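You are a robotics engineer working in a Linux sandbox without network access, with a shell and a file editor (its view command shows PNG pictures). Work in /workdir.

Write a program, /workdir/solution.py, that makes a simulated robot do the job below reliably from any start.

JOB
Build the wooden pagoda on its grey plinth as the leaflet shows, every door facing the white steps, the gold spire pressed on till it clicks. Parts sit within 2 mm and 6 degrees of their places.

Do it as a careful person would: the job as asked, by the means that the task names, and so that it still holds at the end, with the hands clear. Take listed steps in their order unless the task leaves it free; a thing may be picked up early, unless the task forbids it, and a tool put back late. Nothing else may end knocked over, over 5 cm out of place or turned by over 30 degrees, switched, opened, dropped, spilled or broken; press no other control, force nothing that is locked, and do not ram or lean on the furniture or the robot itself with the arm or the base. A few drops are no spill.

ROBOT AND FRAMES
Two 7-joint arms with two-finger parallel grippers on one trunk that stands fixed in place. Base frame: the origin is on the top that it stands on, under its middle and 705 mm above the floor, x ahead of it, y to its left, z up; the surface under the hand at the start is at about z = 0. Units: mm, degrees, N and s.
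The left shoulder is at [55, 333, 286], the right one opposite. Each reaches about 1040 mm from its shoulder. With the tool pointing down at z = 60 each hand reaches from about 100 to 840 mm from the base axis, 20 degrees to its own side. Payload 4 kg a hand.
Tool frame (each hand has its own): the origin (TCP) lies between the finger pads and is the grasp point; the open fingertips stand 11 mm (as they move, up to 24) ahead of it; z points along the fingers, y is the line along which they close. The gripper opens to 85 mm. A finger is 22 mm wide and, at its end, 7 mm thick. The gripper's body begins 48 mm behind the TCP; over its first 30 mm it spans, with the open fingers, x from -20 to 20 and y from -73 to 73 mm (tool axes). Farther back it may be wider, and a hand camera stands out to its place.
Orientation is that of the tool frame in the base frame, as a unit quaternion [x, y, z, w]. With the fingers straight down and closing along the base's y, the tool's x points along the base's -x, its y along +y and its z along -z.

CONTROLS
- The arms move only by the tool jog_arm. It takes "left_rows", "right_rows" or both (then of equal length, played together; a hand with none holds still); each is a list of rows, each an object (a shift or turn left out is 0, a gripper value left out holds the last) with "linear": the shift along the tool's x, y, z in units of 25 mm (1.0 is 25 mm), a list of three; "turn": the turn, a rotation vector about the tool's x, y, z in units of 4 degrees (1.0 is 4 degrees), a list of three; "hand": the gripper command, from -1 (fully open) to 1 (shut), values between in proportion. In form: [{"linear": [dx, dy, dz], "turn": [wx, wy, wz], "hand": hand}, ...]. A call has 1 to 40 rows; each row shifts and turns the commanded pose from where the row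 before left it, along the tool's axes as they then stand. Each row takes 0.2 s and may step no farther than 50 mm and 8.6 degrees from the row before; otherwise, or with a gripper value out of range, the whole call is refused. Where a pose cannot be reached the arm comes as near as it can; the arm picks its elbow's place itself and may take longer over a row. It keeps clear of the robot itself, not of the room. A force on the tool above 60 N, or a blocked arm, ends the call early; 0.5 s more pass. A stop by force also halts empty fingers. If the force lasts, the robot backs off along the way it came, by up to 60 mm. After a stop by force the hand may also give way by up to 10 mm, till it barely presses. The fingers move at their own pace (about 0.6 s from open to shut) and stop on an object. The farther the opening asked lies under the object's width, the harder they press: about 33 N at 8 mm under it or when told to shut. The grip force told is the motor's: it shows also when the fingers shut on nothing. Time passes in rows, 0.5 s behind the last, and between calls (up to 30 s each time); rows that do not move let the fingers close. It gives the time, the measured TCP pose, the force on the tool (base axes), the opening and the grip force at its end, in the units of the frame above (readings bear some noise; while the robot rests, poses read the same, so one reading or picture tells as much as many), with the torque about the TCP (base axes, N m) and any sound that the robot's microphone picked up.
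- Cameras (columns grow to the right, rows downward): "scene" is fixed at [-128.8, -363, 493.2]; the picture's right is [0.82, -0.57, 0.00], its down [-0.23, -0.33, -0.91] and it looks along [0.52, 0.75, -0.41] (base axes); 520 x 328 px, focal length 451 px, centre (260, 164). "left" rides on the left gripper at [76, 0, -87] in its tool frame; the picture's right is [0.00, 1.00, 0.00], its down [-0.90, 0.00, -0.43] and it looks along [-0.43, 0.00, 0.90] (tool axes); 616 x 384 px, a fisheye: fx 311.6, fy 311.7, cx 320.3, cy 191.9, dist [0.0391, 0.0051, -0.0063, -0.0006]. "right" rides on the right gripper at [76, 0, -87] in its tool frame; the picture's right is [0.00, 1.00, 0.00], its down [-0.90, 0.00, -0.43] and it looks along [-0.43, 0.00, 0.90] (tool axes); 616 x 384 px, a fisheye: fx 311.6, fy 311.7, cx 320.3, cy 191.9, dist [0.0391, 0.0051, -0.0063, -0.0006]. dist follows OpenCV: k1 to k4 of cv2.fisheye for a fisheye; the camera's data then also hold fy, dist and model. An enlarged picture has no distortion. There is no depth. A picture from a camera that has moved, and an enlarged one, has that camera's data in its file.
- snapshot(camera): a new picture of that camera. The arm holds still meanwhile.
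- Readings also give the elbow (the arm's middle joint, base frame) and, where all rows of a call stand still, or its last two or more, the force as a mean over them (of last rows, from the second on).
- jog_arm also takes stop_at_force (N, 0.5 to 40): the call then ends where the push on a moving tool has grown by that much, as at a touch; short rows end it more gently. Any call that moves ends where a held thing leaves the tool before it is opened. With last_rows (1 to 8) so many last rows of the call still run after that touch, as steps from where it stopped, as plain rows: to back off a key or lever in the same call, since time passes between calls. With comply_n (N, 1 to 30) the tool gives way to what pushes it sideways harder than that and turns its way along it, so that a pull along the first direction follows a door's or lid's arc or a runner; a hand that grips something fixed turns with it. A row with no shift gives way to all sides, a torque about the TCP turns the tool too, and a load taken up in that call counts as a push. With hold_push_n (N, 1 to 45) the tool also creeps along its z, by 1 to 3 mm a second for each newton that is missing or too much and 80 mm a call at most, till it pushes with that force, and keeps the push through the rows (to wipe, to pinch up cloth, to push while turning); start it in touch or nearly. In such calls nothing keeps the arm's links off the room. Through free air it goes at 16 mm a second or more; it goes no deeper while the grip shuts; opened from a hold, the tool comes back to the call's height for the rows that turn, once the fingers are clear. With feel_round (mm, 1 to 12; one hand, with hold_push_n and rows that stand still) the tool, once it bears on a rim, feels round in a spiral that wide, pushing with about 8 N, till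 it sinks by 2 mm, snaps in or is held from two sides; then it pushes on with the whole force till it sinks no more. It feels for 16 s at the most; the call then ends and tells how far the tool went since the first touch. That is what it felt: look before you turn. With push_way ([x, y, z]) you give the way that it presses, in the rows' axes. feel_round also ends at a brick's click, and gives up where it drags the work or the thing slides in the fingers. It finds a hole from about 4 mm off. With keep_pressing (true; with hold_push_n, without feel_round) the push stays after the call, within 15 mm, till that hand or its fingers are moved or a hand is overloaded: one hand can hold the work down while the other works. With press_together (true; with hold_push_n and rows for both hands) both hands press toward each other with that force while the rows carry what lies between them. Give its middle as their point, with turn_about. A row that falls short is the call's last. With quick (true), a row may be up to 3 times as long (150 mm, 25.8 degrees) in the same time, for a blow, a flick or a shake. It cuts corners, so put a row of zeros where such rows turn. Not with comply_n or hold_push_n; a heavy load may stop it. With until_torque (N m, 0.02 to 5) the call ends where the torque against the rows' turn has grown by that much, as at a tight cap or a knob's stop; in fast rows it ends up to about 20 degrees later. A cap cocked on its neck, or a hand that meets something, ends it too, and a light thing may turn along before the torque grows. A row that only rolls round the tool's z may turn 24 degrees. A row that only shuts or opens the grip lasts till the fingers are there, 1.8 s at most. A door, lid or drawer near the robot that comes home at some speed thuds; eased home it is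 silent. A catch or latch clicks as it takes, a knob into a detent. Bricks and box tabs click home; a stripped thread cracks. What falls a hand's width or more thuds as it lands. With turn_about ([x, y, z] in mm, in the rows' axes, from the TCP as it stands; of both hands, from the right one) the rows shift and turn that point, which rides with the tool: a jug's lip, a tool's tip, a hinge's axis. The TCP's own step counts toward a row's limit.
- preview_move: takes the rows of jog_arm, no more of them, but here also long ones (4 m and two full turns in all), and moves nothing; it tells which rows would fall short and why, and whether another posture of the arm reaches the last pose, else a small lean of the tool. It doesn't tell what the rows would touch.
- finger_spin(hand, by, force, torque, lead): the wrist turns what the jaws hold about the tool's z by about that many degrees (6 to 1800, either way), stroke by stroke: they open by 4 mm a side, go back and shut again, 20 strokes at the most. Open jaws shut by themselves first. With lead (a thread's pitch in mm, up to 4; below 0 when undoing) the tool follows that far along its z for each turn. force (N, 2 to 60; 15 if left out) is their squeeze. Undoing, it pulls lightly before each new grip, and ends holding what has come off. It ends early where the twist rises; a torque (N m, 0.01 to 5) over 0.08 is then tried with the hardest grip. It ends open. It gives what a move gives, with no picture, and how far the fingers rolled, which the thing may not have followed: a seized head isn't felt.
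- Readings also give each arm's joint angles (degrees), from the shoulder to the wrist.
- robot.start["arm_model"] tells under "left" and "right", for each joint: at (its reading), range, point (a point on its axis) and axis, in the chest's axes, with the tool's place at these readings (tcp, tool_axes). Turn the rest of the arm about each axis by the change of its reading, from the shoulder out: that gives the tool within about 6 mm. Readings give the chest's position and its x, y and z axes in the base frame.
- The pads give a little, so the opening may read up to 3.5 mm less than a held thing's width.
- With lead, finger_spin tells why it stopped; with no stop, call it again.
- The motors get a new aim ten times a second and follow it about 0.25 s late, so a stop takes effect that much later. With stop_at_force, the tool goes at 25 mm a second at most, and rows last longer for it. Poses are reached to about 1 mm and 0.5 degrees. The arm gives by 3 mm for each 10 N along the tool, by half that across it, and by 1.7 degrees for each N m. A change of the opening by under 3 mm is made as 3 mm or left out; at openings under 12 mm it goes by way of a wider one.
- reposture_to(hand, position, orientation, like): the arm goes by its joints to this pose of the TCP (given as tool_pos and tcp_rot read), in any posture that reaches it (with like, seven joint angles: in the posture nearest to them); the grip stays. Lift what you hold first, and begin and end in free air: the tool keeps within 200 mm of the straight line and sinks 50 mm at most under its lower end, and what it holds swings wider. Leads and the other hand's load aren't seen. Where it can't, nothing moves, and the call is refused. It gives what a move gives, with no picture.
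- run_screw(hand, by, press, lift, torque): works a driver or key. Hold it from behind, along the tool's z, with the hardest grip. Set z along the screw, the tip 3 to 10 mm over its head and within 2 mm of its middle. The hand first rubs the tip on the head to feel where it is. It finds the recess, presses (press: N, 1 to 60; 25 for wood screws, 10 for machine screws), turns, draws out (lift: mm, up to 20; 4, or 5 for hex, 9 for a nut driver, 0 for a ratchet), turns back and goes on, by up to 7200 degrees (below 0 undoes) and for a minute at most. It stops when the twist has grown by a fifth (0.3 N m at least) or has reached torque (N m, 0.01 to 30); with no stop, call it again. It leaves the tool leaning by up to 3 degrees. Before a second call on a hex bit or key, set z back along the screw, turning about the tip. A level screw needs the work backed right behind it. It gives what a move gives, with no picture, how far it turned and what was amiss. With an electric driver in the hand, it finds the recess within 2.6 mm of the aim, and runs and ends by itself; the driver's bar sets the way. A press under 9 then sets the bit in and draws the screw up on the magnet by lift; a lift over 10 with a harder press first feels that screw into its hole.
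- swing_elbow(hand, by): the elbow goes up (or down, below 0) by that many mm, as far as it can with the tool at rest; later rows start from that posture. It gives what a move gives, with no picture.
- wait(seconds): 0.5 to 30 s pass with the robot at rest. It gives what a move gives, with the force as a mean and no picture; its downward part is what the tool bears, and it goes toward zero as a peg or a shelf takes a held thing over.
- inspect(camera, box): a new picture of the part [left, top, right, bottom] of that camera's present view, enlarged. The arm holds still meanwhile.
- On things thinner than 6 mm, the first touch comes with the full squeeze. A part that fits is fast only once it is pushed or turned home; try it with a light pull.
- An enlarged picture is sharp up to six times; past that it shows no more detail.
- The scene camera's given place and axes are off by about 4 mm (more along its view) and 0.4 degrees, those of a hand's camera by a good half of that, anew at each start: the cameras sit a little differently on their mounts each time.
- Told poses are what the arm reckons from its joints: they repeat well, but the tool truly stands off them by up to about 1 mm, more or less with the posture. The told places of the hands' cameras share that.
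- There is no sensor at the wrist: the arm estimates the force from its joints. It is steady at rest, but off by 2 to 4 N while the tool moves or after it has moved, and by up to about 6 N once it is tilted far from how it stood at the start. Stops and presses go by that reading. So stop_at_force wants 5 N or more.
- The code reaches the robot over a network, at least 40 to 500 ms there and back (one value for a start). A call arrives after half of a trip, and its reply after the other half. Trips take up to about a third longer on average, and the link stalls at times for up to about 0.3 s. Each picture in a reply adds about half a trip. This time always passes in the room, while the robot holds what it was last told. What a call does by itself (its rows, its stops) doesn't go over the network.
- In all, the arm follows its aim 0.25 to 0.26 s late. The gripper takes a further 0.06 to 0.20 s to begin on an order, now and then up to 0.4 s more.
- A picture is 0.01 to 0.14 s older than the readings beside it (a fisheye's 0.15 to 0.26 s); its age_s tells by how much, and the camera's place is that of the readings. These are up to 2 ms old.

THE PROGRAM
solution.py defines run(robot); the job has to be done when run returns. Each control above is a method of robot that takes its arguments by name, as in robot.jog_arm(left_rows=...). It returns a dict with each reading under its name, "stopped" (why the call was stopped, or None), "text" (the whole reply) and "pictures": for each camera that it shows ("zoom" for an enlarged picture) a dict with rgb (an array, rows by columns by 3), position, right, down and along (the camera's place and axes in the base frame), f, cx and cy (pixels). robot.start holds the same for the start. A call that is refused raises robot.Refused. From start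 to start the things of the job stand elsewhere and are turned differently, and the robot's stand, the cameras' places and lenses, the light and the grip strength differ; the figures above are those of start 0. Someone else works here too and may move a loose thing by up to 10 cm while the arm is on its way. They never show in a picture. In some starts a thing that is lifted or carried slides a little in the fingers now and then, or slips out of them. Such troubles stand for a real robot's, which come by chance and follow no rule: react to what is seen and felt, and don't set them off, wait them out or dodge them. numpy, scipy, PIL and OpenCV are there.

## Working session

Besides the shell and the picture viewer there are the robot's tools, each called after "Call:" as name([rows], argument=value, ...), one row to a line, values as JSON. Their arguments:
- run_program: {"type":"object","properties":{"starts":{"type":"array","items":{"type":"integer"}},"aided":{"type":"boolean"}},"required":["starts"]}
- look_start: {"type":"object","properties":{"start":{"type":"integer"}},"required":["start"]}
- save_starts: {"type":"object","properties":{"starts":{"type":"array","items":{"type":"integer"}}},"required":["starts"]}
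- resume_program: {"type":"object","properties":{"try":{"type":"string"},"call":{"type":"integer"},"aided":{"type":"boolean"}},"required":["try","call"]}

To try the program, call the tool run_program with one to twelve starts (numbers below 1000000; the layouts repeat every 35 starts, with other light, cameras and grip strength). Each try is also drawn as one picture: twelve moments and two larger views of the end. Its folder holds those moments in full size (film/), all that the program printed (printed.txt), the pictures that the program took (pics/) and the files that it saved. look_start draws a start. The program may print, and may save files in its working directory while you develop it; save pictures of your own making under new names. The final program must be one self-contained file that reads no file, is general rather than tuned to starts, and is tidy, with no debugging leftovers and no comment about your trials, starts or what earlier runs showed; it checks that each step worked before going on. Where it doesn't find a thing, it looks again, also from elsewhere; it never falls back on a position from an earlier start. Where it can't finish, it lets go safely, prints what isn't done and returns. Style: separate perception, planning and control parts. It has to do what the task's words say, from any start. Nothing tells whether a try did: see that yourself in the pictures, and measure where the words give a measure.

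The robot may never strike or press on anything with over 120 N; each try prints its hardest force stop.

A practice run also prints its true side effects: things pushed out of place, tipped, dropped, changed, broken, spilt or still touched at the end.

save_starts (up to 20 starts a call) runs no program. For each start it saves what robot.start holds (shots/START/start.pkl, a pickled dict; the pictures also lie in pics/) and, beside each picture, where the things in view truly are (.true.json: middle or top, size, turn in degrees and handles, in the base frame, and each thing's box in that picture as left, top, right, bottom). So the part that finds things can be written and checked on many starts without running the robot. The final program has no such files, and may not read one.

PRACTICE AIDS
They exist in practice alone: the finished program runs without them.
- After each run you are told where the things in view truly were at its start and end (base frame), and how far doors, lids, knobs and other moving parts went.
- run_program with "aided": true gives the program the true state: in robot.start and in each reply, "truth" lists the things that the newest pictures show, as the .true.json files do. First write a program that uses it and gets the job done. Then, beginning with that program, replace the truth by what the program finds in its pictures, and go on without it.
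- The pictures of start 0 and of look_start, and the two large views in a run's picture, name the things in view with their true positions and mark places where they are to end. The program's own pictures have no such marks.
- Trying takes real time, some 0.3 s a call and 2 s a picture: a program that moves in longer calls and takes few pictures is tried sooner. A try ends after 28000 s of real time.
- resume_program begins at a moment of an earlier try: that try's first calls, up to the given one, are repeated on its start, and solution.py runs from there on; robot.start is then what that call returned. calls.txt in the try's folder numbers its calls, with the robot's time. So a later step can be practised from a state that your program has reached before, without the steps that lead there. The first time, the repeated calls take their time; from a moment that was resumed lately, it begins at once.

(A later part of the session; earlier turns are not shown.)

Call:
run_program(starts=[1091,1092,1093,1094,1095,1096,1097,1098,1099,1100,1101,1102], aided=false)

```text
start 1091: the program ran to its end; ended at 451 s after 251 calls; force stops 0; side effects: none; picture: runs/037_start1091/film.png
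truly, at the start (base frame, mm): pagoda plinth middle [323.0, -86.0, 17.0], turned 89.0 degrees; large pagoda storey middle [229.0, 195.0, 28.0], turned -15.0 degrees; large pagoda roof middle [321.0, 308.0, 24.0], turned -89.0 degrees; medium pagoda storey middle [253.0, -230.0, 28.0], turned -174.0 degrees; medium pagoda roof middle [351.0, -274.0, 24.0], turned -95.0 degrees; small pagoda storey middle [249.0, -314.0, 28.0], turned -106.0 degrees; small pagoda roof middle [328.0, 177.0, 24.0], turned -87.0 degrees; pagoda spire middle [224.0, 291.0, 26.0], turned -95.0 degrees; leaflet middle [603.0, -118.0, 133.0], turned -84.0 degrees; teal fish ball middle [478.0, 284.0, 52.0], turned -90.0 degrees; green and orange spiky ball middle [579.0, 269.0, 59.0], turned 11.0 degrees; wooden play tray middle [307.0, -272.0, 7.0], turned -92.0 degrees; pink and blue spiky ball middle [535.0, 369.0, 59.0], turned 13.0 degrees; wooden play tray middle [284.0, 246.0, 7.0], turned -95.0 degrees; yellow stacking ring middle [500.0, -425.0, 61.0], turned -90.0 degrees; clear scalloped dish middle [531.0, 308.0, 15.0], turned -90.0 degrees
truly, at the end (base frame, mm): pagoda plinth middle [320.0, -91.0, 17.0], turned 90.0 degrees; large pagoda storey middle [316.0, -91.0, 46.0], turned 90.0 degrees; large pagoda roof middle [315.0, -91.0, 76.0], turned -91.0 degrees; medium pagoda storey middle [315.0, -91.0, 106.0], turned 89.0 degrees; medium pagoda roof middle [315.0, -91.0, 136.0], turned -91.0 degrees; small pagoda storey middle [315.0, -90.0, 166.0], turned 89.0 degrees; small pagoda roof middle [316.0, -90.0, 196.0], turned 179.0 degrees; pagoda spire middle [316.0, -90.0, 226.0], turned -125.0 degrees; curtain middle [532.0, 544.0, 681.0], its own corners [[800.0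, 584.0, 9.0], [304.0, 438.0, 9.0], [340.0, 454.0, 1655.0], [793.0, 585.0, 1655.0]], 2% lying open
The pagoda is built; its upper roofs stand 0.3 mm off the plinth's axis.

start 1092: the program ran to its end; ended at 383 s after 247 calls; force stops 0; side effects: none; picture: runs/037_start1092/film.png
truly, at the start (base frame, mm): pagoda plinth middle [354.0, -53.0, 17.0], turned -100.0 degrees; large pagoda storey middle [198.0, 206.0, 28.0], turned -29.0 degrees; large pagoda roof middle [315.0, 292.0, 24.0], turned -103.0 degrees; medium pagoda storey middle [270.0, -204.0, 28.0], turned -169.0 degrees; medium pagoda roof middle [372.0, -238.0, 24.0], turned -90.0 degrees; small pagoda storey middle [275.0, -288.0, 28.0], turned -101.0 degrees; small pagoda roof middle [289.0, 164.0, 24.0], turned -101.0 degrees; pagoda spire middle [216.0, 300.0, 26.0], turned -109.0 degrees; teal fish ball middle [478.0, 284.0, 52.0], turned -90.0 degrees; leaflet middle [554.0, -134.0, 133.0], turned -92.0 degrees; green and orange spiky ball middle [579.0, 269.0, 59.0], turned 11.0 degrees; pink and blue spiky ball middle [535.0, 369.0, 59.0], turned 13.0 degrees; clear scalloped dish middle [531.0, 308.0, 15.0], turned -90.0 degrees; wooden play tray middle [263.0, 242.0, 7.0], turned -109.0 degrees; wooden play tray middle [328.0, -240.0, 7.0], turned -87.0 degrees; grey plush raccoon middle [719.0, 226.0, 90.0]
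truly, at the end (base frame, mm): pagoda plinth middle [354.0, -53.0, 17.0], turned -100.0 degrees; large pagoda storey middle [359.0, -54.0, 46.0], turned -100.0 degrees; large pagoda roof middle [359.0, -54.0, 76.0], turned -100.0 degrees; medium pagoda storey middle [360.0, -53.0, 106.0], turned -100.0 degrees; medium pagoda roof middle [360.0, -54.0, 136.0], turned -9.0 degrees; small pagoda storey middle [359.0, -54.0, 166.0], turned -99.0 degrees; small pagoda roof middle [359.0, -54.0, 196.0], turned -99.0 degrees; pagoda spire middle [359.0, -54.0, 226.0], turned -119.0 degrees; curtain middle [532.0, 544.0, 681.0], its own corners [[800.0, 584.0, 9.0], [304.0, 438.0, 9.0], [340.0, 454.0, 1655.0], [793.0, 585.0, 1655.0]], 2% lying open
The pagoda is built; its upper roofs stand 0.9 mm off the plinth's axis.

start 1093: the program ran to its end; ended at 506 s after 313 calls; force stops 0; side effects: none; picture: runs/037_start1093/film.png
truly, at the start (base frame, mm): pagoda plinth middle [328.0, -70.0, 17.0], turned 63.0 degrees; large pagoda storey middle [246.0, 188.0, 28.0], turned -12.0 degrees; large pagoda roof middle [332.0, 306.0, 24.0], turned -86.0 degrees; medium pagoda storey middle [267.0, -227.0, 28.0], turned -171.0 degrees; medium pagoda roof middle [367.0, -266.0, 24.0], turned -92.0 degrees; small pagoda storey middle [268.0, -311.0, 28.0], turned -103.0 degrees; small pagoda roof middle [346.0, 175.0, 24.0], turned -84.0 degrees; pagoda spire middle [235.0, 284.0, 26.0], turned -92.0 degrees; teal fish ball middle [478.0, 284.0, 52.0], turned -90.0 degrees; green and orange spiky ball middle [579.0, 269.0, 59.0], turned 11.0 degrees; pink and blue spiky ball middle [535.0, 369.0, 59.0], turned 13.0 degrees; leaflet middle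 [596.0, -121.0, 133.0], turned -92.0 degrees; clear scalloped dish middle [531.0, 308.0, 15.0], turned -90.0 degrees; grey plush raccoon middle [719.0, 226.0, 90.0]; wooden play tray middle [298.0, 242.0, 7.0], turned -92.0 degrees; wooden play tray middle [323.0, -267.0, 7.0], turned -89.0 degrees
truly, at the end (base frame, mm): pagoda plinth middle [328.0, -70.0, 17.0], turned 63.0 degrees; large pagoda storey middle [324.0, -68.0, 46.0], turned 63.0 degrees; large pagoda roof middle [324.0, -68.0, 76.0], turned -27.0 degrees; medium pagoda storey middle [324.0, -68.0, 106.0], turned 63.0 degrees; medium pagoda roof middle [324.0, -67.0, 136.0], turned -27.0 degrees; small pagoda storey middle [324.0, -68.0, 166.0], turned 62.0 degrees; small pagoda roof middle [324.0, -67.0, 196.0], turned -118.0 degrees; pagoda spire middle [324.0, -67.0, 226.0], turned -136.0 degrees; curtain middle [532.0, 544.0, 681.0], its own corners [[800.0, 584.0, 9.0], [306.0, 440.0, 9.0], [340.0, 454.0, 1655.0], [793.0, 585.0, 1655.0]], 2% lying open
truly, parts that move: top grey drawer slides from 0 (shut) to 296 (open) mm: 0 at the start, 0 to 0 on the way, 0 at the end; middle grey drawer slides from 0 (shut) to 296 (open) mm: 0 at the start, 0 to 0 on the way, 0 at the end; left birch drawer slides from 0 (shut) to 304 (open) mm: 0 at the start, 0 to 0 on the way, 0 at the end
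Setback: the large roof slipped out of the fingers.
The pagoda is built; its upper roofs stand 0.7 mm off the plinth's axis.

start 1094: the program ran to its end; ended at 432 s after 265 calls; force stops 0; side effects: none; picture: runs/037_start1094/film.png
truly, at the start (base frame, mm): pagoda plinth middle [306.0, 367.0, 17.0], turned -180.0 degrees; large pagoda storey middle [232.0, 561.0, 28.0], turned -1.0 degrees; large pagoda roof middle [294.0, 692.0, 24.0], turned -75.0 degrees; medium pagoda storey middle [279.0, 229.0, 28.0], turned -171.0 degrees; medium pagoda roof middle [379.0, 191.0, 24.0], turned -92.0 degrees; small pagoda storey middle [280.0, 145.0, 28.0], turned -103.0 degrees; small pagoda roof middle [332.0, 567.0, 24.0], turned -73.0 degrees; pagoda spire middle [203.0, 652.0, 26.0], turned -81.0 degrees; yellow stacking ring middle [500.0, 25.0, 61.0], turned -90.0 degrees; orange stacking ring middle [500.0, 25.0, 43.0], turned -90.0 degrees; shape sorter lid middle [463.0, -165.0, 89.0], turned to -0.0 degrees (shut 0.0, open 115.0); green stacking ring middle [365.0, 35.0, 9.0], turned -90.0 degrees; red stacking ring middle [500.0, 25.0, 25.0], turned -90.0 degrees; red cube block middle [330.0, -90.0, 16.0], turned -90.0 degrees; blue stacking ring middle [285.0, -20.0, 9.0], turned -90.0 degrees; leaflet middle [557.0, 322.0, 133.0], turned -92.0 degrees
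truly, at the end (base frame, mm): pagoda plinth middle [306.0, 367.0, 17.0], turned 180.0 degrees; large pagoda storey middle [307.0, 362.0, 46.0], turned -180.0 degrees; large pagoda roof middle [307.0, 362.0, 76.0], turned -90.0 degrees; medium pagoda storey middle [307.0, 362.0, 106.0], turned -180.0 degrees; medium pagoda roof middle [307.0, 362.0, 136.0], turned -90.0 degrees; small pagoda storey middle [306.0, 362.0, 166.0], turned -179.0 degrees; small pagoda roof middle [307.0, 362.0, 196.0], turned -90.0 degrees; pagoda spire middle [307.0, 362.0, 226.0], turned -140.0 degrees
truly, parts that move: shape sorter lid turns from 0 (shut) to 115 (open) degrees: -0 at the start, -0 to -0 on the way, -0 at the end; music box drum turns from 0 (shut) to 360 (open) degrees: -0 at the start, -0 to -0 on the way, -0 at the end; music box crank turns from 0 (shut) to 360 (open) degrees: -0 at the start, -0 to -0 on the way, -0 at the end
Setback: the small roof slipped out of the fingers.
The pagoda is built; its upper roofs stand 0.5 mm off the plinth's axis.

start 1095: the program ran to its end; ended at 376 s after 222 calls; force stops 0; side effects: none; picture: runs/037_start1095/film.png
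truly, at the start (base frame, mm): pagoda plinth middle [232.0, -82.0, 17.0], turned 107.0 degrees; large pagoda storey middle [182.0, 113.0, 28.0], turned -9.0 degrees; large pagoda roof middle [261.0, 235.0, 24.0], turned -83.0 degrees; medium pagoda storey middle [226.0, -236.0, 28.0], turned -173.0 degrees; medium pagoda roof middle [325.0, -279.0, 24.0], turned -94.0 degrees; small pagoda storey middle [224.0, -320.0, 28.0], turned -105.0 degrees; small pagoda roof middle [282.0, 105.0, 24.0], turned -81.0 degrees; pagoda spire middle [166.0, 207.0, 26.0], turned -89.0 degrees; teal fish ball middle [428.0, 234.0, 52.0], turned -90.0 degrees; green and orange spiky ball middle [529.0, 219.0, 59.0], turned 11.0 degrees; leaflet middle [513.0, -134.0, 133.0], turned -93.0 degrees; pink and blue spiky ball middle [485.0, 319.0, 59.0], turned 13.0 degrees; clear scalloped dish middle [481.0, 258.0, 15.0], turned -90.0 degrees; grey plush raccoon middle [669.0, 176.0, 90.0]; yellow stacking ring middle [450.0, -475.0, 61.0], turned -90.0 degrees; wooden play tray middle [231.0, 169.0, 7.0], turned -89.0 degrees
truly, at the end (base frame, mm): pagoda plinth middle [231.0, -82.0, 17.0], turned 107.0 degrees; large pagoda storey middle [227.0, -83.0, 46.0], turned 107.0 degrees; large pagoda roof middle [228.0, -83.0, 76.0], turned -163.0 degrees; medium pagoda storey middle [228.0, -83.0, 106.0], turned 107.0 degrees; medium pagoda roof middle [228.0, -83.0, 136.0], turned -73.0 degrees; small pagoda storey middle [228.0, -84.0, 166.0], turned 107.0 degrees; small pagoda roof middle [228.0, -84.0, 196.0], turned -73.0 degrees; pagoda spire middle [228.0, -84.0, 226.0], turned -121.0 degrees; curtain middle [483.0, 494.0, 681.0], its own corners [[750.0, 534.0, 9.0],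 [279.0, 385.0, 9.0], [290.0, 404.0, 1655.0], [743.0, 535.0, 1655.0]], 2% lying open
truly, parts that move: left birch drawer slides from 0 (shut) to 304 (open) mm: 0 at the start, 0 to 0 on the way, 0 at the end
The pagoda is built; its upper roofs stand 0.8 mm off the plinth's axis.

start 1096: the program ran to its end; ended at 494 s after 253 calls; force stops 0; side effects: none; picture: runs/037_start1096/film.png
truly, at the start (base frame, mm): pagoda plinth middle [239.0, -34.0, 17.0], turned 170.0 degrees; large pagoda storey middle [247.0, 173.0, 28.0], turned -6.0 degrees; large pagoda roof middle [320.0, 299.0, 24.0], turned -80.0 degrees; medium pagoda storey middle [248.0, -187.0, 28.0], turned -174.0 degrees; medium pagoda roof middle [347.0, -230.0, 24.0], turned -95.0 degrees; small pagoda storey middle [245.0, -271.0, 28.0], turned -106.0 degrees; small pagoda roof middle [347.0, 170.0, 24.0], turned -78.0 degrees; pagoda spire middle [226.0, 267.0, 26.0], turned -86.0 degrees; teal fish ball middle [478.0, 284.0, 52.0], turned -90.0 degrees; green and orange spiky ball middle [579.0, 269.0, 59.0], turned 11.0 degrees; pink and blue spiky ball middle [535.0, 369.0, 59.0], turned 13.0 degrees; clear scalloped dish middle [531.0, 308.0, 15.0], turned -90.0 degrees; leaflet middle [543.0, -129.0, 133.0], turned -90.0 degrees; grey plush raccoon middle [719.0, 226.0, 90.0]; wooden play tray middle [292.0, 231.0, 7.0], turned -86.0 degrees; red plush dog middle [717.0, 406.0, 103.0]
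truly, at the end (base frame, mm): pagoda plinth middle [239.0, -34.0, 17.0], turned 170.0 degrees; large pagoda storey middle [238.0, -39.0, 46.0], turned 170.0 degrees; large pagoda roof middle [239.0, -38.0, 76.0], turned -100.0 degrees; medium pagoda storey middle [239.0, -38.0, 106.0], turned 170.0 degrees; medium pagoda roof middle [238.0, -38.0, 136.0], turned -10.0 degrees; small pagoda storey middle [238.0, -37.0, 166.0], turned 170.0 degrees; small pagoda roof middle [238.0, -37.0, 196.0], turned -100.0 degrees; pagoda spire middle [238.0, -37.0, 226.0], turned -115.0 degrees; curtain middle [532.0, 544.0, 681.0], its own corners [[800.0, 584.0, 9.0], [304.0, 438.0, 9.0], [340.0, 454.0, 1655.0], [793.0, 585.0, 1655.0]], 2% lying open
The pagoda is built; its upper roofs stand 0.5 mm off the plinth's axis.

start 1097: the program ran to its end; ended at 387 s after 229 calls; force stops 0; side effects: none; picture: runs/037_start1097/film.png
truly, at the start (base frame, mm): pagoda plinth middle [345.0, -52.0, 17.0], turned -142.0 degrees; large pagoda storey middle [206.0, 191.0, 28.0], turned -12.0 degrees; large pagoda roof middle [293.0, 307.0, 24.0], turned -86.0 degrees; medium pagoda storey middle [273.0, -212.0, 28.0], turned -175.0 degrees; medium pagoda roof middle [371.0, -257.0, 24.0], turned -96.0 degrees; small pagoda storey middle [269.0, -296.0, 28.0], turned -107.0 degrees; small pagoda roof middle [306.0, 177.0, 24.0], turned -84.0 degrees; pagoda spire middle [196.0, 286.0, 26.0], turned -92.0 degrees; leaflet middle [578.0, -67.0, 133.0], turned -90.0 degrees; teal fish ball middle [478.0, 284.0, 52.0], turned -90.0 degrees; green and orange spiky ball middle [579.0, 269.0, 59.0], turned 11.0 degrees; pink and blue spiky ball middle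 [535.0, 369.0, 59.0], turned 13.0 degrees; clear scalloped dish middle [531.0, 308.0, 15.0], turned -90.0 degrees; wooden play tray middle [258.0, 244.0, 7.0], turned -92.0 degrees; wooden play tray middle [327.0, -255.0, 7.0], turned -93.0 degrees; grey plush raccoon middle [719.0, 226.0, 90.0]
truly, at the end (base frame, mm): pagoda plinth middle [345.0, -52.0, 17.0], turned -142.0 degrees; large pagoda storey middle [348.0, -56.0, 46.0], turned -142.0 degrees; large pagoda roof middle [348.0, -56.0, 76.0], turned -52.0 degrees; medium pagoda storey middle [348.0, -56.0, 106.0], turned -142.0 degrees; medium pagoda roof middle [348.0, -56.0, 136.0], turned -52.0 degrees; small pagoda storey middle [348.0, -57.0, 166.0], turned -142.0 degrees; small pagoda roof middle [348.0, -57.0, 196.0], turned -142.0 degrees; pagoda spire middle [348.0, -57.0, 226.0], turned -83.0 degrees; curtain middle [532.0, 544.0, 681.0], its own corners [[800.0, 584.0, 9.0], [304.0, 438.0, 9.0], [340.0, 454.0, 1655.0], [793.0, 585.0, 1655.0]], 2% lying open
The pagoda is built; its upper roofs stand 0.9 mm off the plinth's axis.

start 1098: the program ran to its end; ended at 463 s after 260 calls; force stops 0; side effects: none; picture: runs/037_start1098/film.png
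truly, at the start (base frame, mm): pagoda plinth middle [284.0, -40.0, 17.0], turned -33.0 degrees; large pagoda storey middle [243.0, 155.0, 28.0], turned -10.0 degrees; large pagoda roof middle [325.0, 275.0, 24.0], turned -84.0 degrees; medium pagoda storey middle [253.0, -231.0, 28.0], turned -164.0 degrees; medium pagoda roof middle [357.0, -258.0, 24.0], turned -85.0 degrees; small pagoda storey middle [264.0, -315.0, 28.0], turned -96.0 degrees; small pagoda roof middle [343.0, 145.0, 24.0], turned -82.0 degrees; pagoda spire middle [229.0, 250.0, 26.0], turned -90.0 degrees; teal fish ball middle [478.0, 284.0, 52.0], turned -90.0 degrees; green and orange spiky ball middle [579.0, 269.0, 59.0], turned 11.0 degrees; leaflet middle [605.0, -132.0, 133.0], turned -91.0 degrees; wooden play tray middle [293.0, 210.0, 7.0], turned -90.0 degrees; pink and blue spiky ball middle [535.0, 369.0, 59.0], turned 13.0 degrees; clear scalloped dish middle [531.0, 308.0, 15.0], turned -90.0 degrees; grey plush raccoon middle [719.0, 226.0, 90.0]; wooden play tray middle [314.0, -264.0, 7.0], turned -82.0 degrees
truly, at the end (base frame, mm): pagoda plinth middle [284.0, -40.0, 17.0], turned -33.0 degrees; large pagoda storey middle [286.0, -36.0, 46.0], turned -33.0 degrees; large pagoda roof middle [286.0, -36.0, 76.0], turned -123.0 degrees; medium pagoda storey middle [286.0, -35.0, 106.0], turned -33.0 degrees; medium pagoda roof middle [286.0, -35.0, 136.0], turned -33.0 degrees; small pagoda storey middle [287.0, -36.0, 166.0], turned -33.0 degrees; small pagoda roof middle [287.0, -36.0, 196.0], turned -123.0 degrees; pagoda spire middle [287.0, -36.0, 226.0], turned -118.0 degrees; curtain middle [532.0, 544.0, 681.0], its own corners [[800.0, 584.0, 9.0], [304.0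, 438.0, 9.0], [340.0, 454.0, 1655.0], [793.0, 585.0, 1655.0]], 2% lying open
truly, parts that move: top grey drawer slides from 0 (shut) to 296 (open) mm: 0 at the start, 0 to 0 on the way, 0 at the end; middle grey drawer slides from 0 (shut) to 296 (open) mm: 0 at the start, 0 to 0 on the way, 0 at the end; left birch drawer slides from 0 (shut) to 304 (open) mm: 0 at the start, 0 to 0 on the way, 0 at the end
The pagoda is built; its upper roofs stand 0.8 mm off the plinth's axis.

start 1099: the program ran to its end; ended at 353 s after 227 calls; force stops 0; side effects: none; picture: runs/037_start1099/film.png
truly, at the start (base frame, mm): pagoda plinth middle [238.0, 381.0, 17.0], turned -24.0 degrees; large pagoda storey middle [228.0, 594.0, 28.0], turned -1.0 degrees; large pagoda roof middle [289.0, 726.0, 24.0], turned -75.0 degrees; medium pagoda storey middle [231.0, 226.0, 28.0], turned -170.0 degrees; medium pagoda roof middle [332.0, 189.0, 24.0], turned -91.0 degrees; small pagoda storey middle [234.0, 142.0, 28.0], turned -102.0 degrees; small pagoda roof middle [328.0, 601.0, 24.0], turned -73.0 degrees; pagoda spire middle [198.0, 686.0, 26.0], turned -81.0 degrees; yellow stacking ring middle [500.0, 25.0, 61.0], turned -90.0 degrees; green stacking ring middle [365.0, 35.0, 9.0], turned -90.0 degrees; orange stacking ring middle [500.0, 25.0, 43.0], turned -90.0 degrees; red stacking ring middle [500.0, 25.0, 25.0], turned -90.0 degrees; ring stacker middle [500.0, 25.0, 72.0], turned -90.0 degrees; blue stacking ring middle [285.0, -20.0, 9.0], turned -90.0 degrees; red cube block middle [330.0, -90.0, 16.0], turned -90.0 degrees; shape sorter lid middle [463.0, -165.0, 89.0], turned to -0.0 degrees (shut 0.0, open 115.0)
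truly, at the end (base frame, mm): pagoda plinth middle [238.0, 381.0, 17.0], turned -24.0 degrees; large pagoda storey middle [240.0, 385.0, 46.0], turned -24.0 degrees; large pagoda roof middle [240.0, 385.0, 76.0], turned -114.0 degrees; medium pagoda storey middle [240.0, 385.0, 106.0], turned -24.0 degrees; medium pagoda roof middle [240.0, 385.0, 136.0], turned -114.0 degrees; small pagoda storey middle [240.0, 386.0, 166.0], turned -24.0 degrees; small pagoda roof middle [240.0, 386.0, 196.0], turned -114.0 degrees; pagoda spire middle [240.0, 386.0, 226.0], turned -133.0 degrees
truly, parts that move: shape sorter lid turns from 0 (shut) to 115 (open) degrees: -0 at the start, -0 to -0 on the way, -0 at the end; music box drum turns from 0 (shut) to 360 (open) degrees: -0 at the start, -0 to -0 on the way, -0 at the end; music box crank turns from 0 (shut) to 360 (open) degrees: -0 at the start, -0 to -0 on the way, -0 at the end
The pagoda is built; its upper roofs stand 0.2 mm off the plinth's axis.

start 1100: the program ran to its end; ended at 428 s after 266 calls; force stops 0; side effects: none; picture: runs/037_start1100/film.png
truly, at the start (base frame, mm): pagoda plinth middle [327.0, 437.0, 17.0], turned 31.0 degrees; large pagoda storey middle [196.0, 703.0, 28.0], turned -22.0 degrees; large pagoda roof middle [300.0, 804.0, 24.0], turned -96.0 degrees; medium pagoda storey middle [243.0, 281.0, 28.0], turned -173.0 degrees; medium pagoda roof middle [342.0, 238.0, 24.0], turned -94.0 degrees; small pagoda storey middle [241.0, 197.0, 28.0], turned -105.0 degrees; small pagoda roof middle [292.0, 673.0, 24.0], turned -94.0 degrees; pagoda spire middle [201.0, 799.0, 26.0], turned -102.0 degrees; shape sorter lid middle [463.0, -115.0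, 89.0], turned to -0.0 degrees (shut 0.0, open 115.0); yellow stacking ring middle [500.0, 75.0, 61.0], turned -90.0 degrees; red cube block middle [330.0, -40.0, 16.0], turned -90.0 degrees; orange stacking ring middle [500.0, 75.0, 43.0], turned -90.0 degrees; green stacking ring middle [365.0, 85.0, 9.0], turned -90.0 degrees; blue stacking ring middle [285.0, 30.0, 9.0], turned -90.0 degrees; blue cylinder block middle [308.0, -93.0, 19.0], turned -73.0 degrees; red stacking ring middle [500.0, 75.0, 25.0], turned -90.0 degrees
truly, at the end (base frame, mm): pagoda plinth middle [327.0, 437.0, 17.0], turned 31.0 degrees; large pagoda storey middle [325.0, 441.0, 46.0], turned 31.0 degrees; large pagoda roof middle [325.0, 442.0, 76.0], turned -59.0 degrees; medium pagoda storey middle [325.0, 442.0, 106.0], turned 31.0 degrees; medium pagoda roof middle [325.0, 442.0, 136.0], turned -59.0 degrees; small pagoda storey middle [325.0, 442.0, 166.0], turned 31.0 degrees; small pagoda roof middle [325.0, 441.0, 196.0], turned -149.0 degrees; pagoda spire middle [325.0, 441.0, 226.0], turned -121.0 degrees
truly, parts that move: shape sorter lid turns from 0 (shut) to 115 (open) degrees: -0 at the start, -0 to -0 on the way, -0 at the end; music box crank turns from 0 (shut) to 360 (open) degrees: -0 at the start, -0 to -0 on the way, -0 at the end; music box drum turns from 0 (shut) to 360 (open) degrees: -0 at the start, -0 to -0 on the way, -0 at the end; small spray bottle trigger turns from 0 (shut) to 20 (open) degrees: -0 at the start, -0 to -0 on the way, -0 at the end; top grey drawer slides from 0 (shut) to 296 (open) mm: 0 at the start, 0 to 0 on the way, 0 at the end; middle grey drawer slides from 0 (shut) to 296 (open) mm: 0 at the start, 0 to 0 on the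 way, 0 at the end; left birch drawer slides from 0 (shut) to 304 (open) mm: 0 at the start, 0 to 0 on the way, 0 at the end
Setback: the large roof slipped out of the fingers.
The pagoda is built; its upper roofs stand 0.8 mm off the plinth's axis.

start 1101: the program ran to its end; ended at 418 s after 234 calls; force stops 0; side effects: none; picture: runs/037_start1101/film.png
truly, at the start (base frame, mm): pagoda plinth middle [236.0, 410.0, 17.0], turned 151.0 degrees; large pagoda storey middle [238.0, 602.0, 28.0], turned 3.0 degrees; large pagoda roof middle [291.0, 737.0, 24.0], turned -71.0 degrees; medium pagoda storey middle [281.0, 247.0, 28.0], turned -171.0 degrees; medium pagoda roof middle [382.0, 210.0, 24.0], turned -92.0 degrees; small pagoda storey middle [284.0, 163.0, 28.0], turned -103.0 degrees; small pagoda roof middle [338.0, 615.0, 24.0], turned -69.0 degrees; pagoda spire middle [203.0, 692.0, 26.0], turned -77.0 degrees; yellow stacking ring middle [500.0, 25.0, 61.0], turned -90.0 degrees; orange stacking ring middle [500.0, 25.0, 43.0], turned -90.0 degrees; red stacking ring middle [500.0, 25.0, 25.0], turned -90.0 degrees; ring stacker middle [500.0, 25.0, 72.0], turned -90.0 degrees; green stacking ring middle [365.0, 35.0, 9.0], turned -90.0 degrees; wooden play tray middle [275.0, 667.0, 7.0], turned -77.0 degrees; shape sorter lid middle [463.0, -165.0, 89.0], turned to -0.0 degrees (shut 0.0, open 115.0); wooden play tray middle [338.0, 209.0, 7.0], turned -89.0 degrees
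truly, at the end (base frame, mm): pagoda plinth middle [237.0, 408.0, 17.0], turned 151.0 degrees; large pagoda storey middle [234.0, 405.0, 46.0], turned 151.0 degrees; large pagoda roof middle [235.0, 405.0, 76.0], turned -29.0 degrees; medium pagoda storey middle [235.0, 405.0, 106.0], turned 151.0 degrees; medium pagoda roof middle [235.0, 405.0, 136.0], turned -29.0 degrees; small pagoda storey middle [235.0, 405.0, 166.0], turned 151.0 degrees; small pagoda roof middle [235.0, 405.0, 196.0], turned -119.0 degrees; pagoda spire middle [235.0, 405.0, 226.0], turned -105.0 degrees
truly, parts that move: shape sorter lid turns from 0 (shut) to 115 (open) degrees: -0 at the start, -0 to -0 on the way, -0 at the end; music box drum turns from 0 (shut) to 360 (open) degrees: -0 at the start, -0 to -0 on the way, -0 at the end; music box crank turns from 0 (shut) to 360 (open) degrees: -0 at the start, -0 to -0 on the way, -0 at the end; top grey drawer slides from 0 (shut) to 296 (open) mm: 0 at the start, 0 to 0 on the way, 0 at the end; middle grey drawer slides from 0 (shut) to 296 (open) mm: 0 at the start, 0 to 0 on the way, 0 at the end
Setback: the small roof slipped out of the fingers.
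The pagoda is built; its upper roofs stand 0.6 mm off the plinth's axis.

start 1102: the program ran to its end; ended at 470 s after 249 calls; force stops 0; side effects: none; picture: runs/037_start1102/film.png
truly, at the start (base frame, mm): pagoda plinth middle [231.0, -75.0, 17.0], turned -122.0 degrees; large pagoda storey middle [235.0, 190.0, 28.0], turned -2.0 degrees; large pagoda roof middle [299.0, 321.0, 24.0], turned -76.0 degrees; medium pagoda storey middle [266.0, -234.0, 28.0], turned -173.0 degrees; medium pagoda roof middle [366.0, -276.0, 24.0], turned -94.0 degrees; small pagoda storey middle [265.0, -318.0, 28.0], turned -105.0 degrees; small pagoda roof middle [336.0, 195.0, 24.0], turned -74.0 degrees; pagoda spire middle [208.0, 282.0, 26.0], turned -82.0 degrees; leaflet middle [573.0, -127.0, 133.0], turned -95.0 degrees; wooden play tray middle [322.0, -275.0, 7.0], turned -91.0 degrees; teal fish ball middle [478.0, 284.0, 52.0], turned -90.0 degrees; yellow stacking ring middle [500.0, -425.0, 61.0], turned -90.0 degrees; orange stacking ring middle [500.0, -425.0, 43.0], turned -90.0 degrees; green and orange spiky ball middle [579.0, 269.0, 59.0], turned 11.0 degrees; red stacking ring middle [500.0, -425.0, 25.0], turned -90.0 degrees; green stacking ring middle [365.0, -415.0, 9.0], turned -90.0 degrees
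truly, at the end (base frame, mm): pagoda plinth middle [232.0, -75.0, 17.0], turned -122.0 degrees; large pagoda storey middle [236.0, -78.0, 46.0], turned -122.0 degrees; large pagoda roof middle [236.0, -78.0, 76.0], turned -122.0 degrees; medium pagoda storey middle [236.0, -78.0, 106.0], turned -121.0 degrees; medium pagoda roof middle [236.0, -78.0, 136.0], turned -31.0 degrees; small pagoda storey middle [235.0, -78.0, 166.0], turned -121.0 degrees; small pagoda roof middle [235.0, -78.0, 196.0], turned -121.0 degrees; pagoda spire middle [235.0, -78.0, 226.0], turned -110.0 degrees; curtain middle [532.0, 544.0, 681.0], its own corners [[800.0, 584.0, 9.0], [304.0, 438.0, 9.0], [340.0, 454.0, 1655.0], [793.0, 585.0, 1655.0]], 2% lying open
The pagoda is built; its upper roofs stand 0.9 mm off the plinth's axis.
```

```bash
cd /workdir && python - <<'EOF'
import numpy as np
R={1091:((320,-91,90),[(316,-91,90),(315,-91,-91),(315,-91,89),(315,-91,-91),(315,-90,89),(316,-90,179),(316,-90,0)]),
1092:((354,-53,-100),[(359,-54,-100),(359,-54,-100),(360,-53,-100),(360,-54,-9),(359,-54,-99),(359,-54,-99),(359,-54,0)]),
1093:((328,-70,63),[(324,-68,63),(324,-68,-27),(324,-68,63),(324,-67,-27),(324,-68,62),(324,-67,-118),(324,-67,0)]),
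1094:((306,367,180),[(307,362,-180),(307,362,-90),(307,362,-180),(307,362,-90),(306,362,-179),(307,362,-90),(307,362,0)]),
1095:((231,-82,107),[(227,-83,107),(228,-83,-163),(228,-83,107),(228,-83,-73),(228,-84,107),(228,-84,-73),(228,-84,0)]),
1096:((239,-34,170),[(238,-39,170),(239,-38,-100),(239,-38,170),(238,-38,-10),(238,-37,170),(238,-37,-100),(238,-37,0)]),
1097:((345,-52,-142),[(348,-56,-142),(348,-56,-52),(348,-56,-142),(348,-56,-52),(348,-57,-142),(348,-57,-142),(348,-57,0)]),
1098:((284,-40,-33),[(286,-36,-33),(286,-36,-123),(286,-35,-33),(286,-35,-33),(287,-36,-33),(287,-36,-123),(287,-36,0)]),
1099:((238,381,-24),[(240,385,-24),(240,385,-114),(240,385,-24),(240,385,-114),(240,386,-24),(240,386,-114),(240,386,0)]),
1100:((327,437,31),[(325,441,31),(325,442,-59),(325,442,31),(325,442,-59),(325,442,31),(325,441,-149),(325,441,0)]),
1101:((237,408,151),[(234,405,151),(235,405,-29),(235,405,151),(235,405,-29),(235,405,151),(235,405,-119),(235,405,0)]),
1102:((232,-75,-122),[(236,-78,-122),(236,-78,-122),(236,-78,-121),(236,-78,-31),(235,-78,-121),(235,-78,-121),(235,-78,0)])}
for s,((x,y,a),P) in R.items():
    f=np.array([x-4.5*np.sin(np.radians(a)),y+4.5*np.cos(np.radians(a))])
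    off=[np.linalg.norm(np.array(p[:2])-f) for p in P]
    turn=[abs((p[2]-a+per/2)%per-per/2) for p,per in zip(P[:6],(360,90)*3)]
    print(s,"max off %.1f mm, max turn %.0f deg"%(max(off),max(turn)))
EOF
cmp solution.py runs/037_start1102/solution.py && echo "same file as tried"
```

```text
1091 max off 1.1 mm, max turn 1 deg
1092 max off 1.8 mm, max turn 1 deg
1093 max off 1.0 mm, max turn 1 deg
1094 max off 1.1 mm, max turn 1 deg
1095 max off 1.5 mm, max turn 0 deg
1096 max off 1.4 mm, max turn 0 deg
1097 max off 1.5 mm, max turn 0 deg
1098 max off 1.3 mm, max turn 0 deg
1099 max off 0.9 mm, max turn 0 deg
1100 max off 1.2 mm, max turn 0 deg
1101 max off 1.2 mm, max turn 0 deg
1102 max off 1.0 mm, max turn 1 deg
same file as tried
```

View /workdir/runs/037_start1093/film.png

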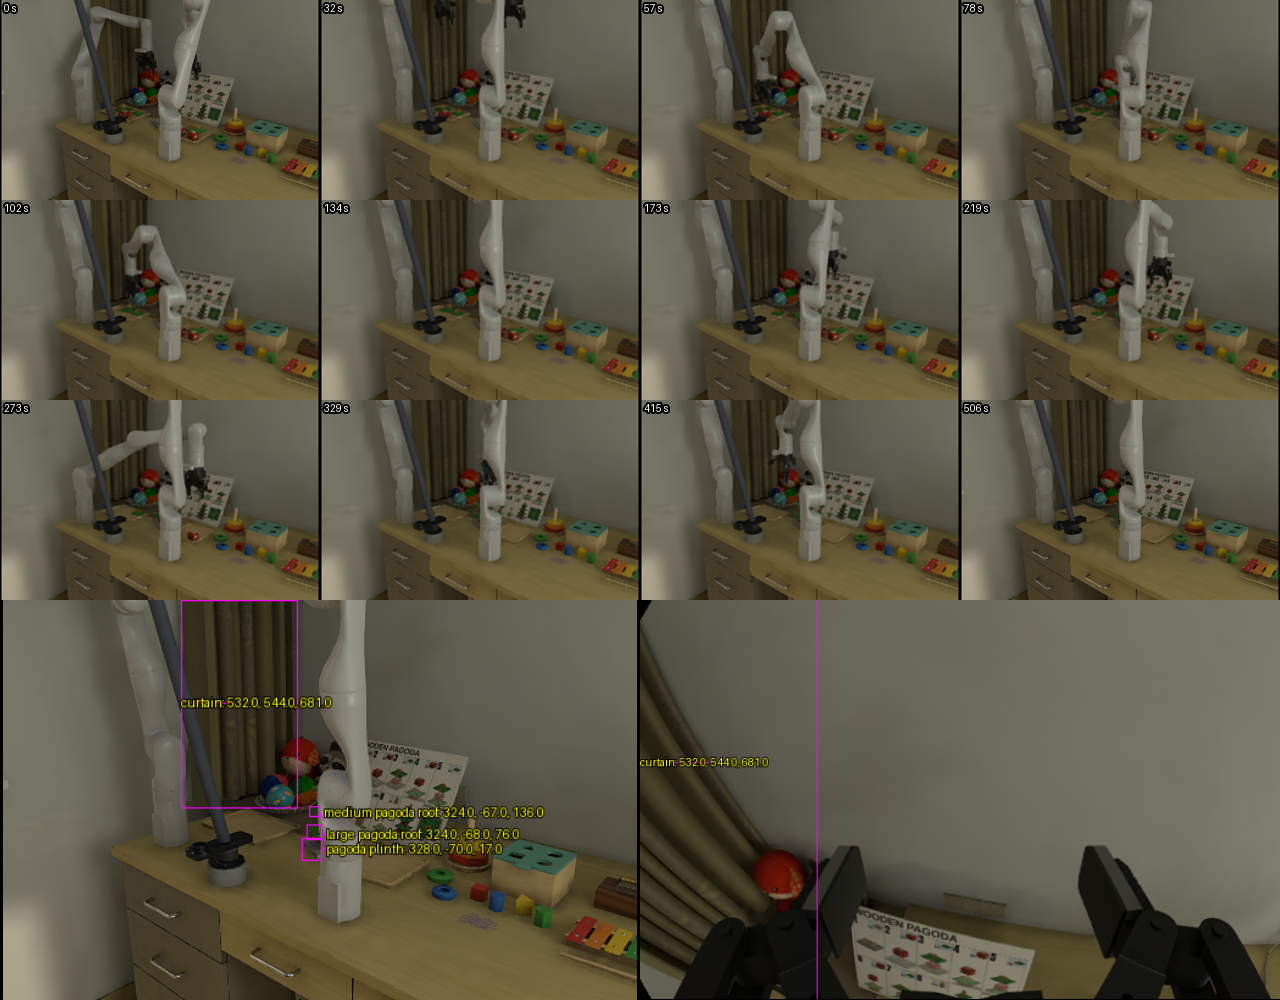

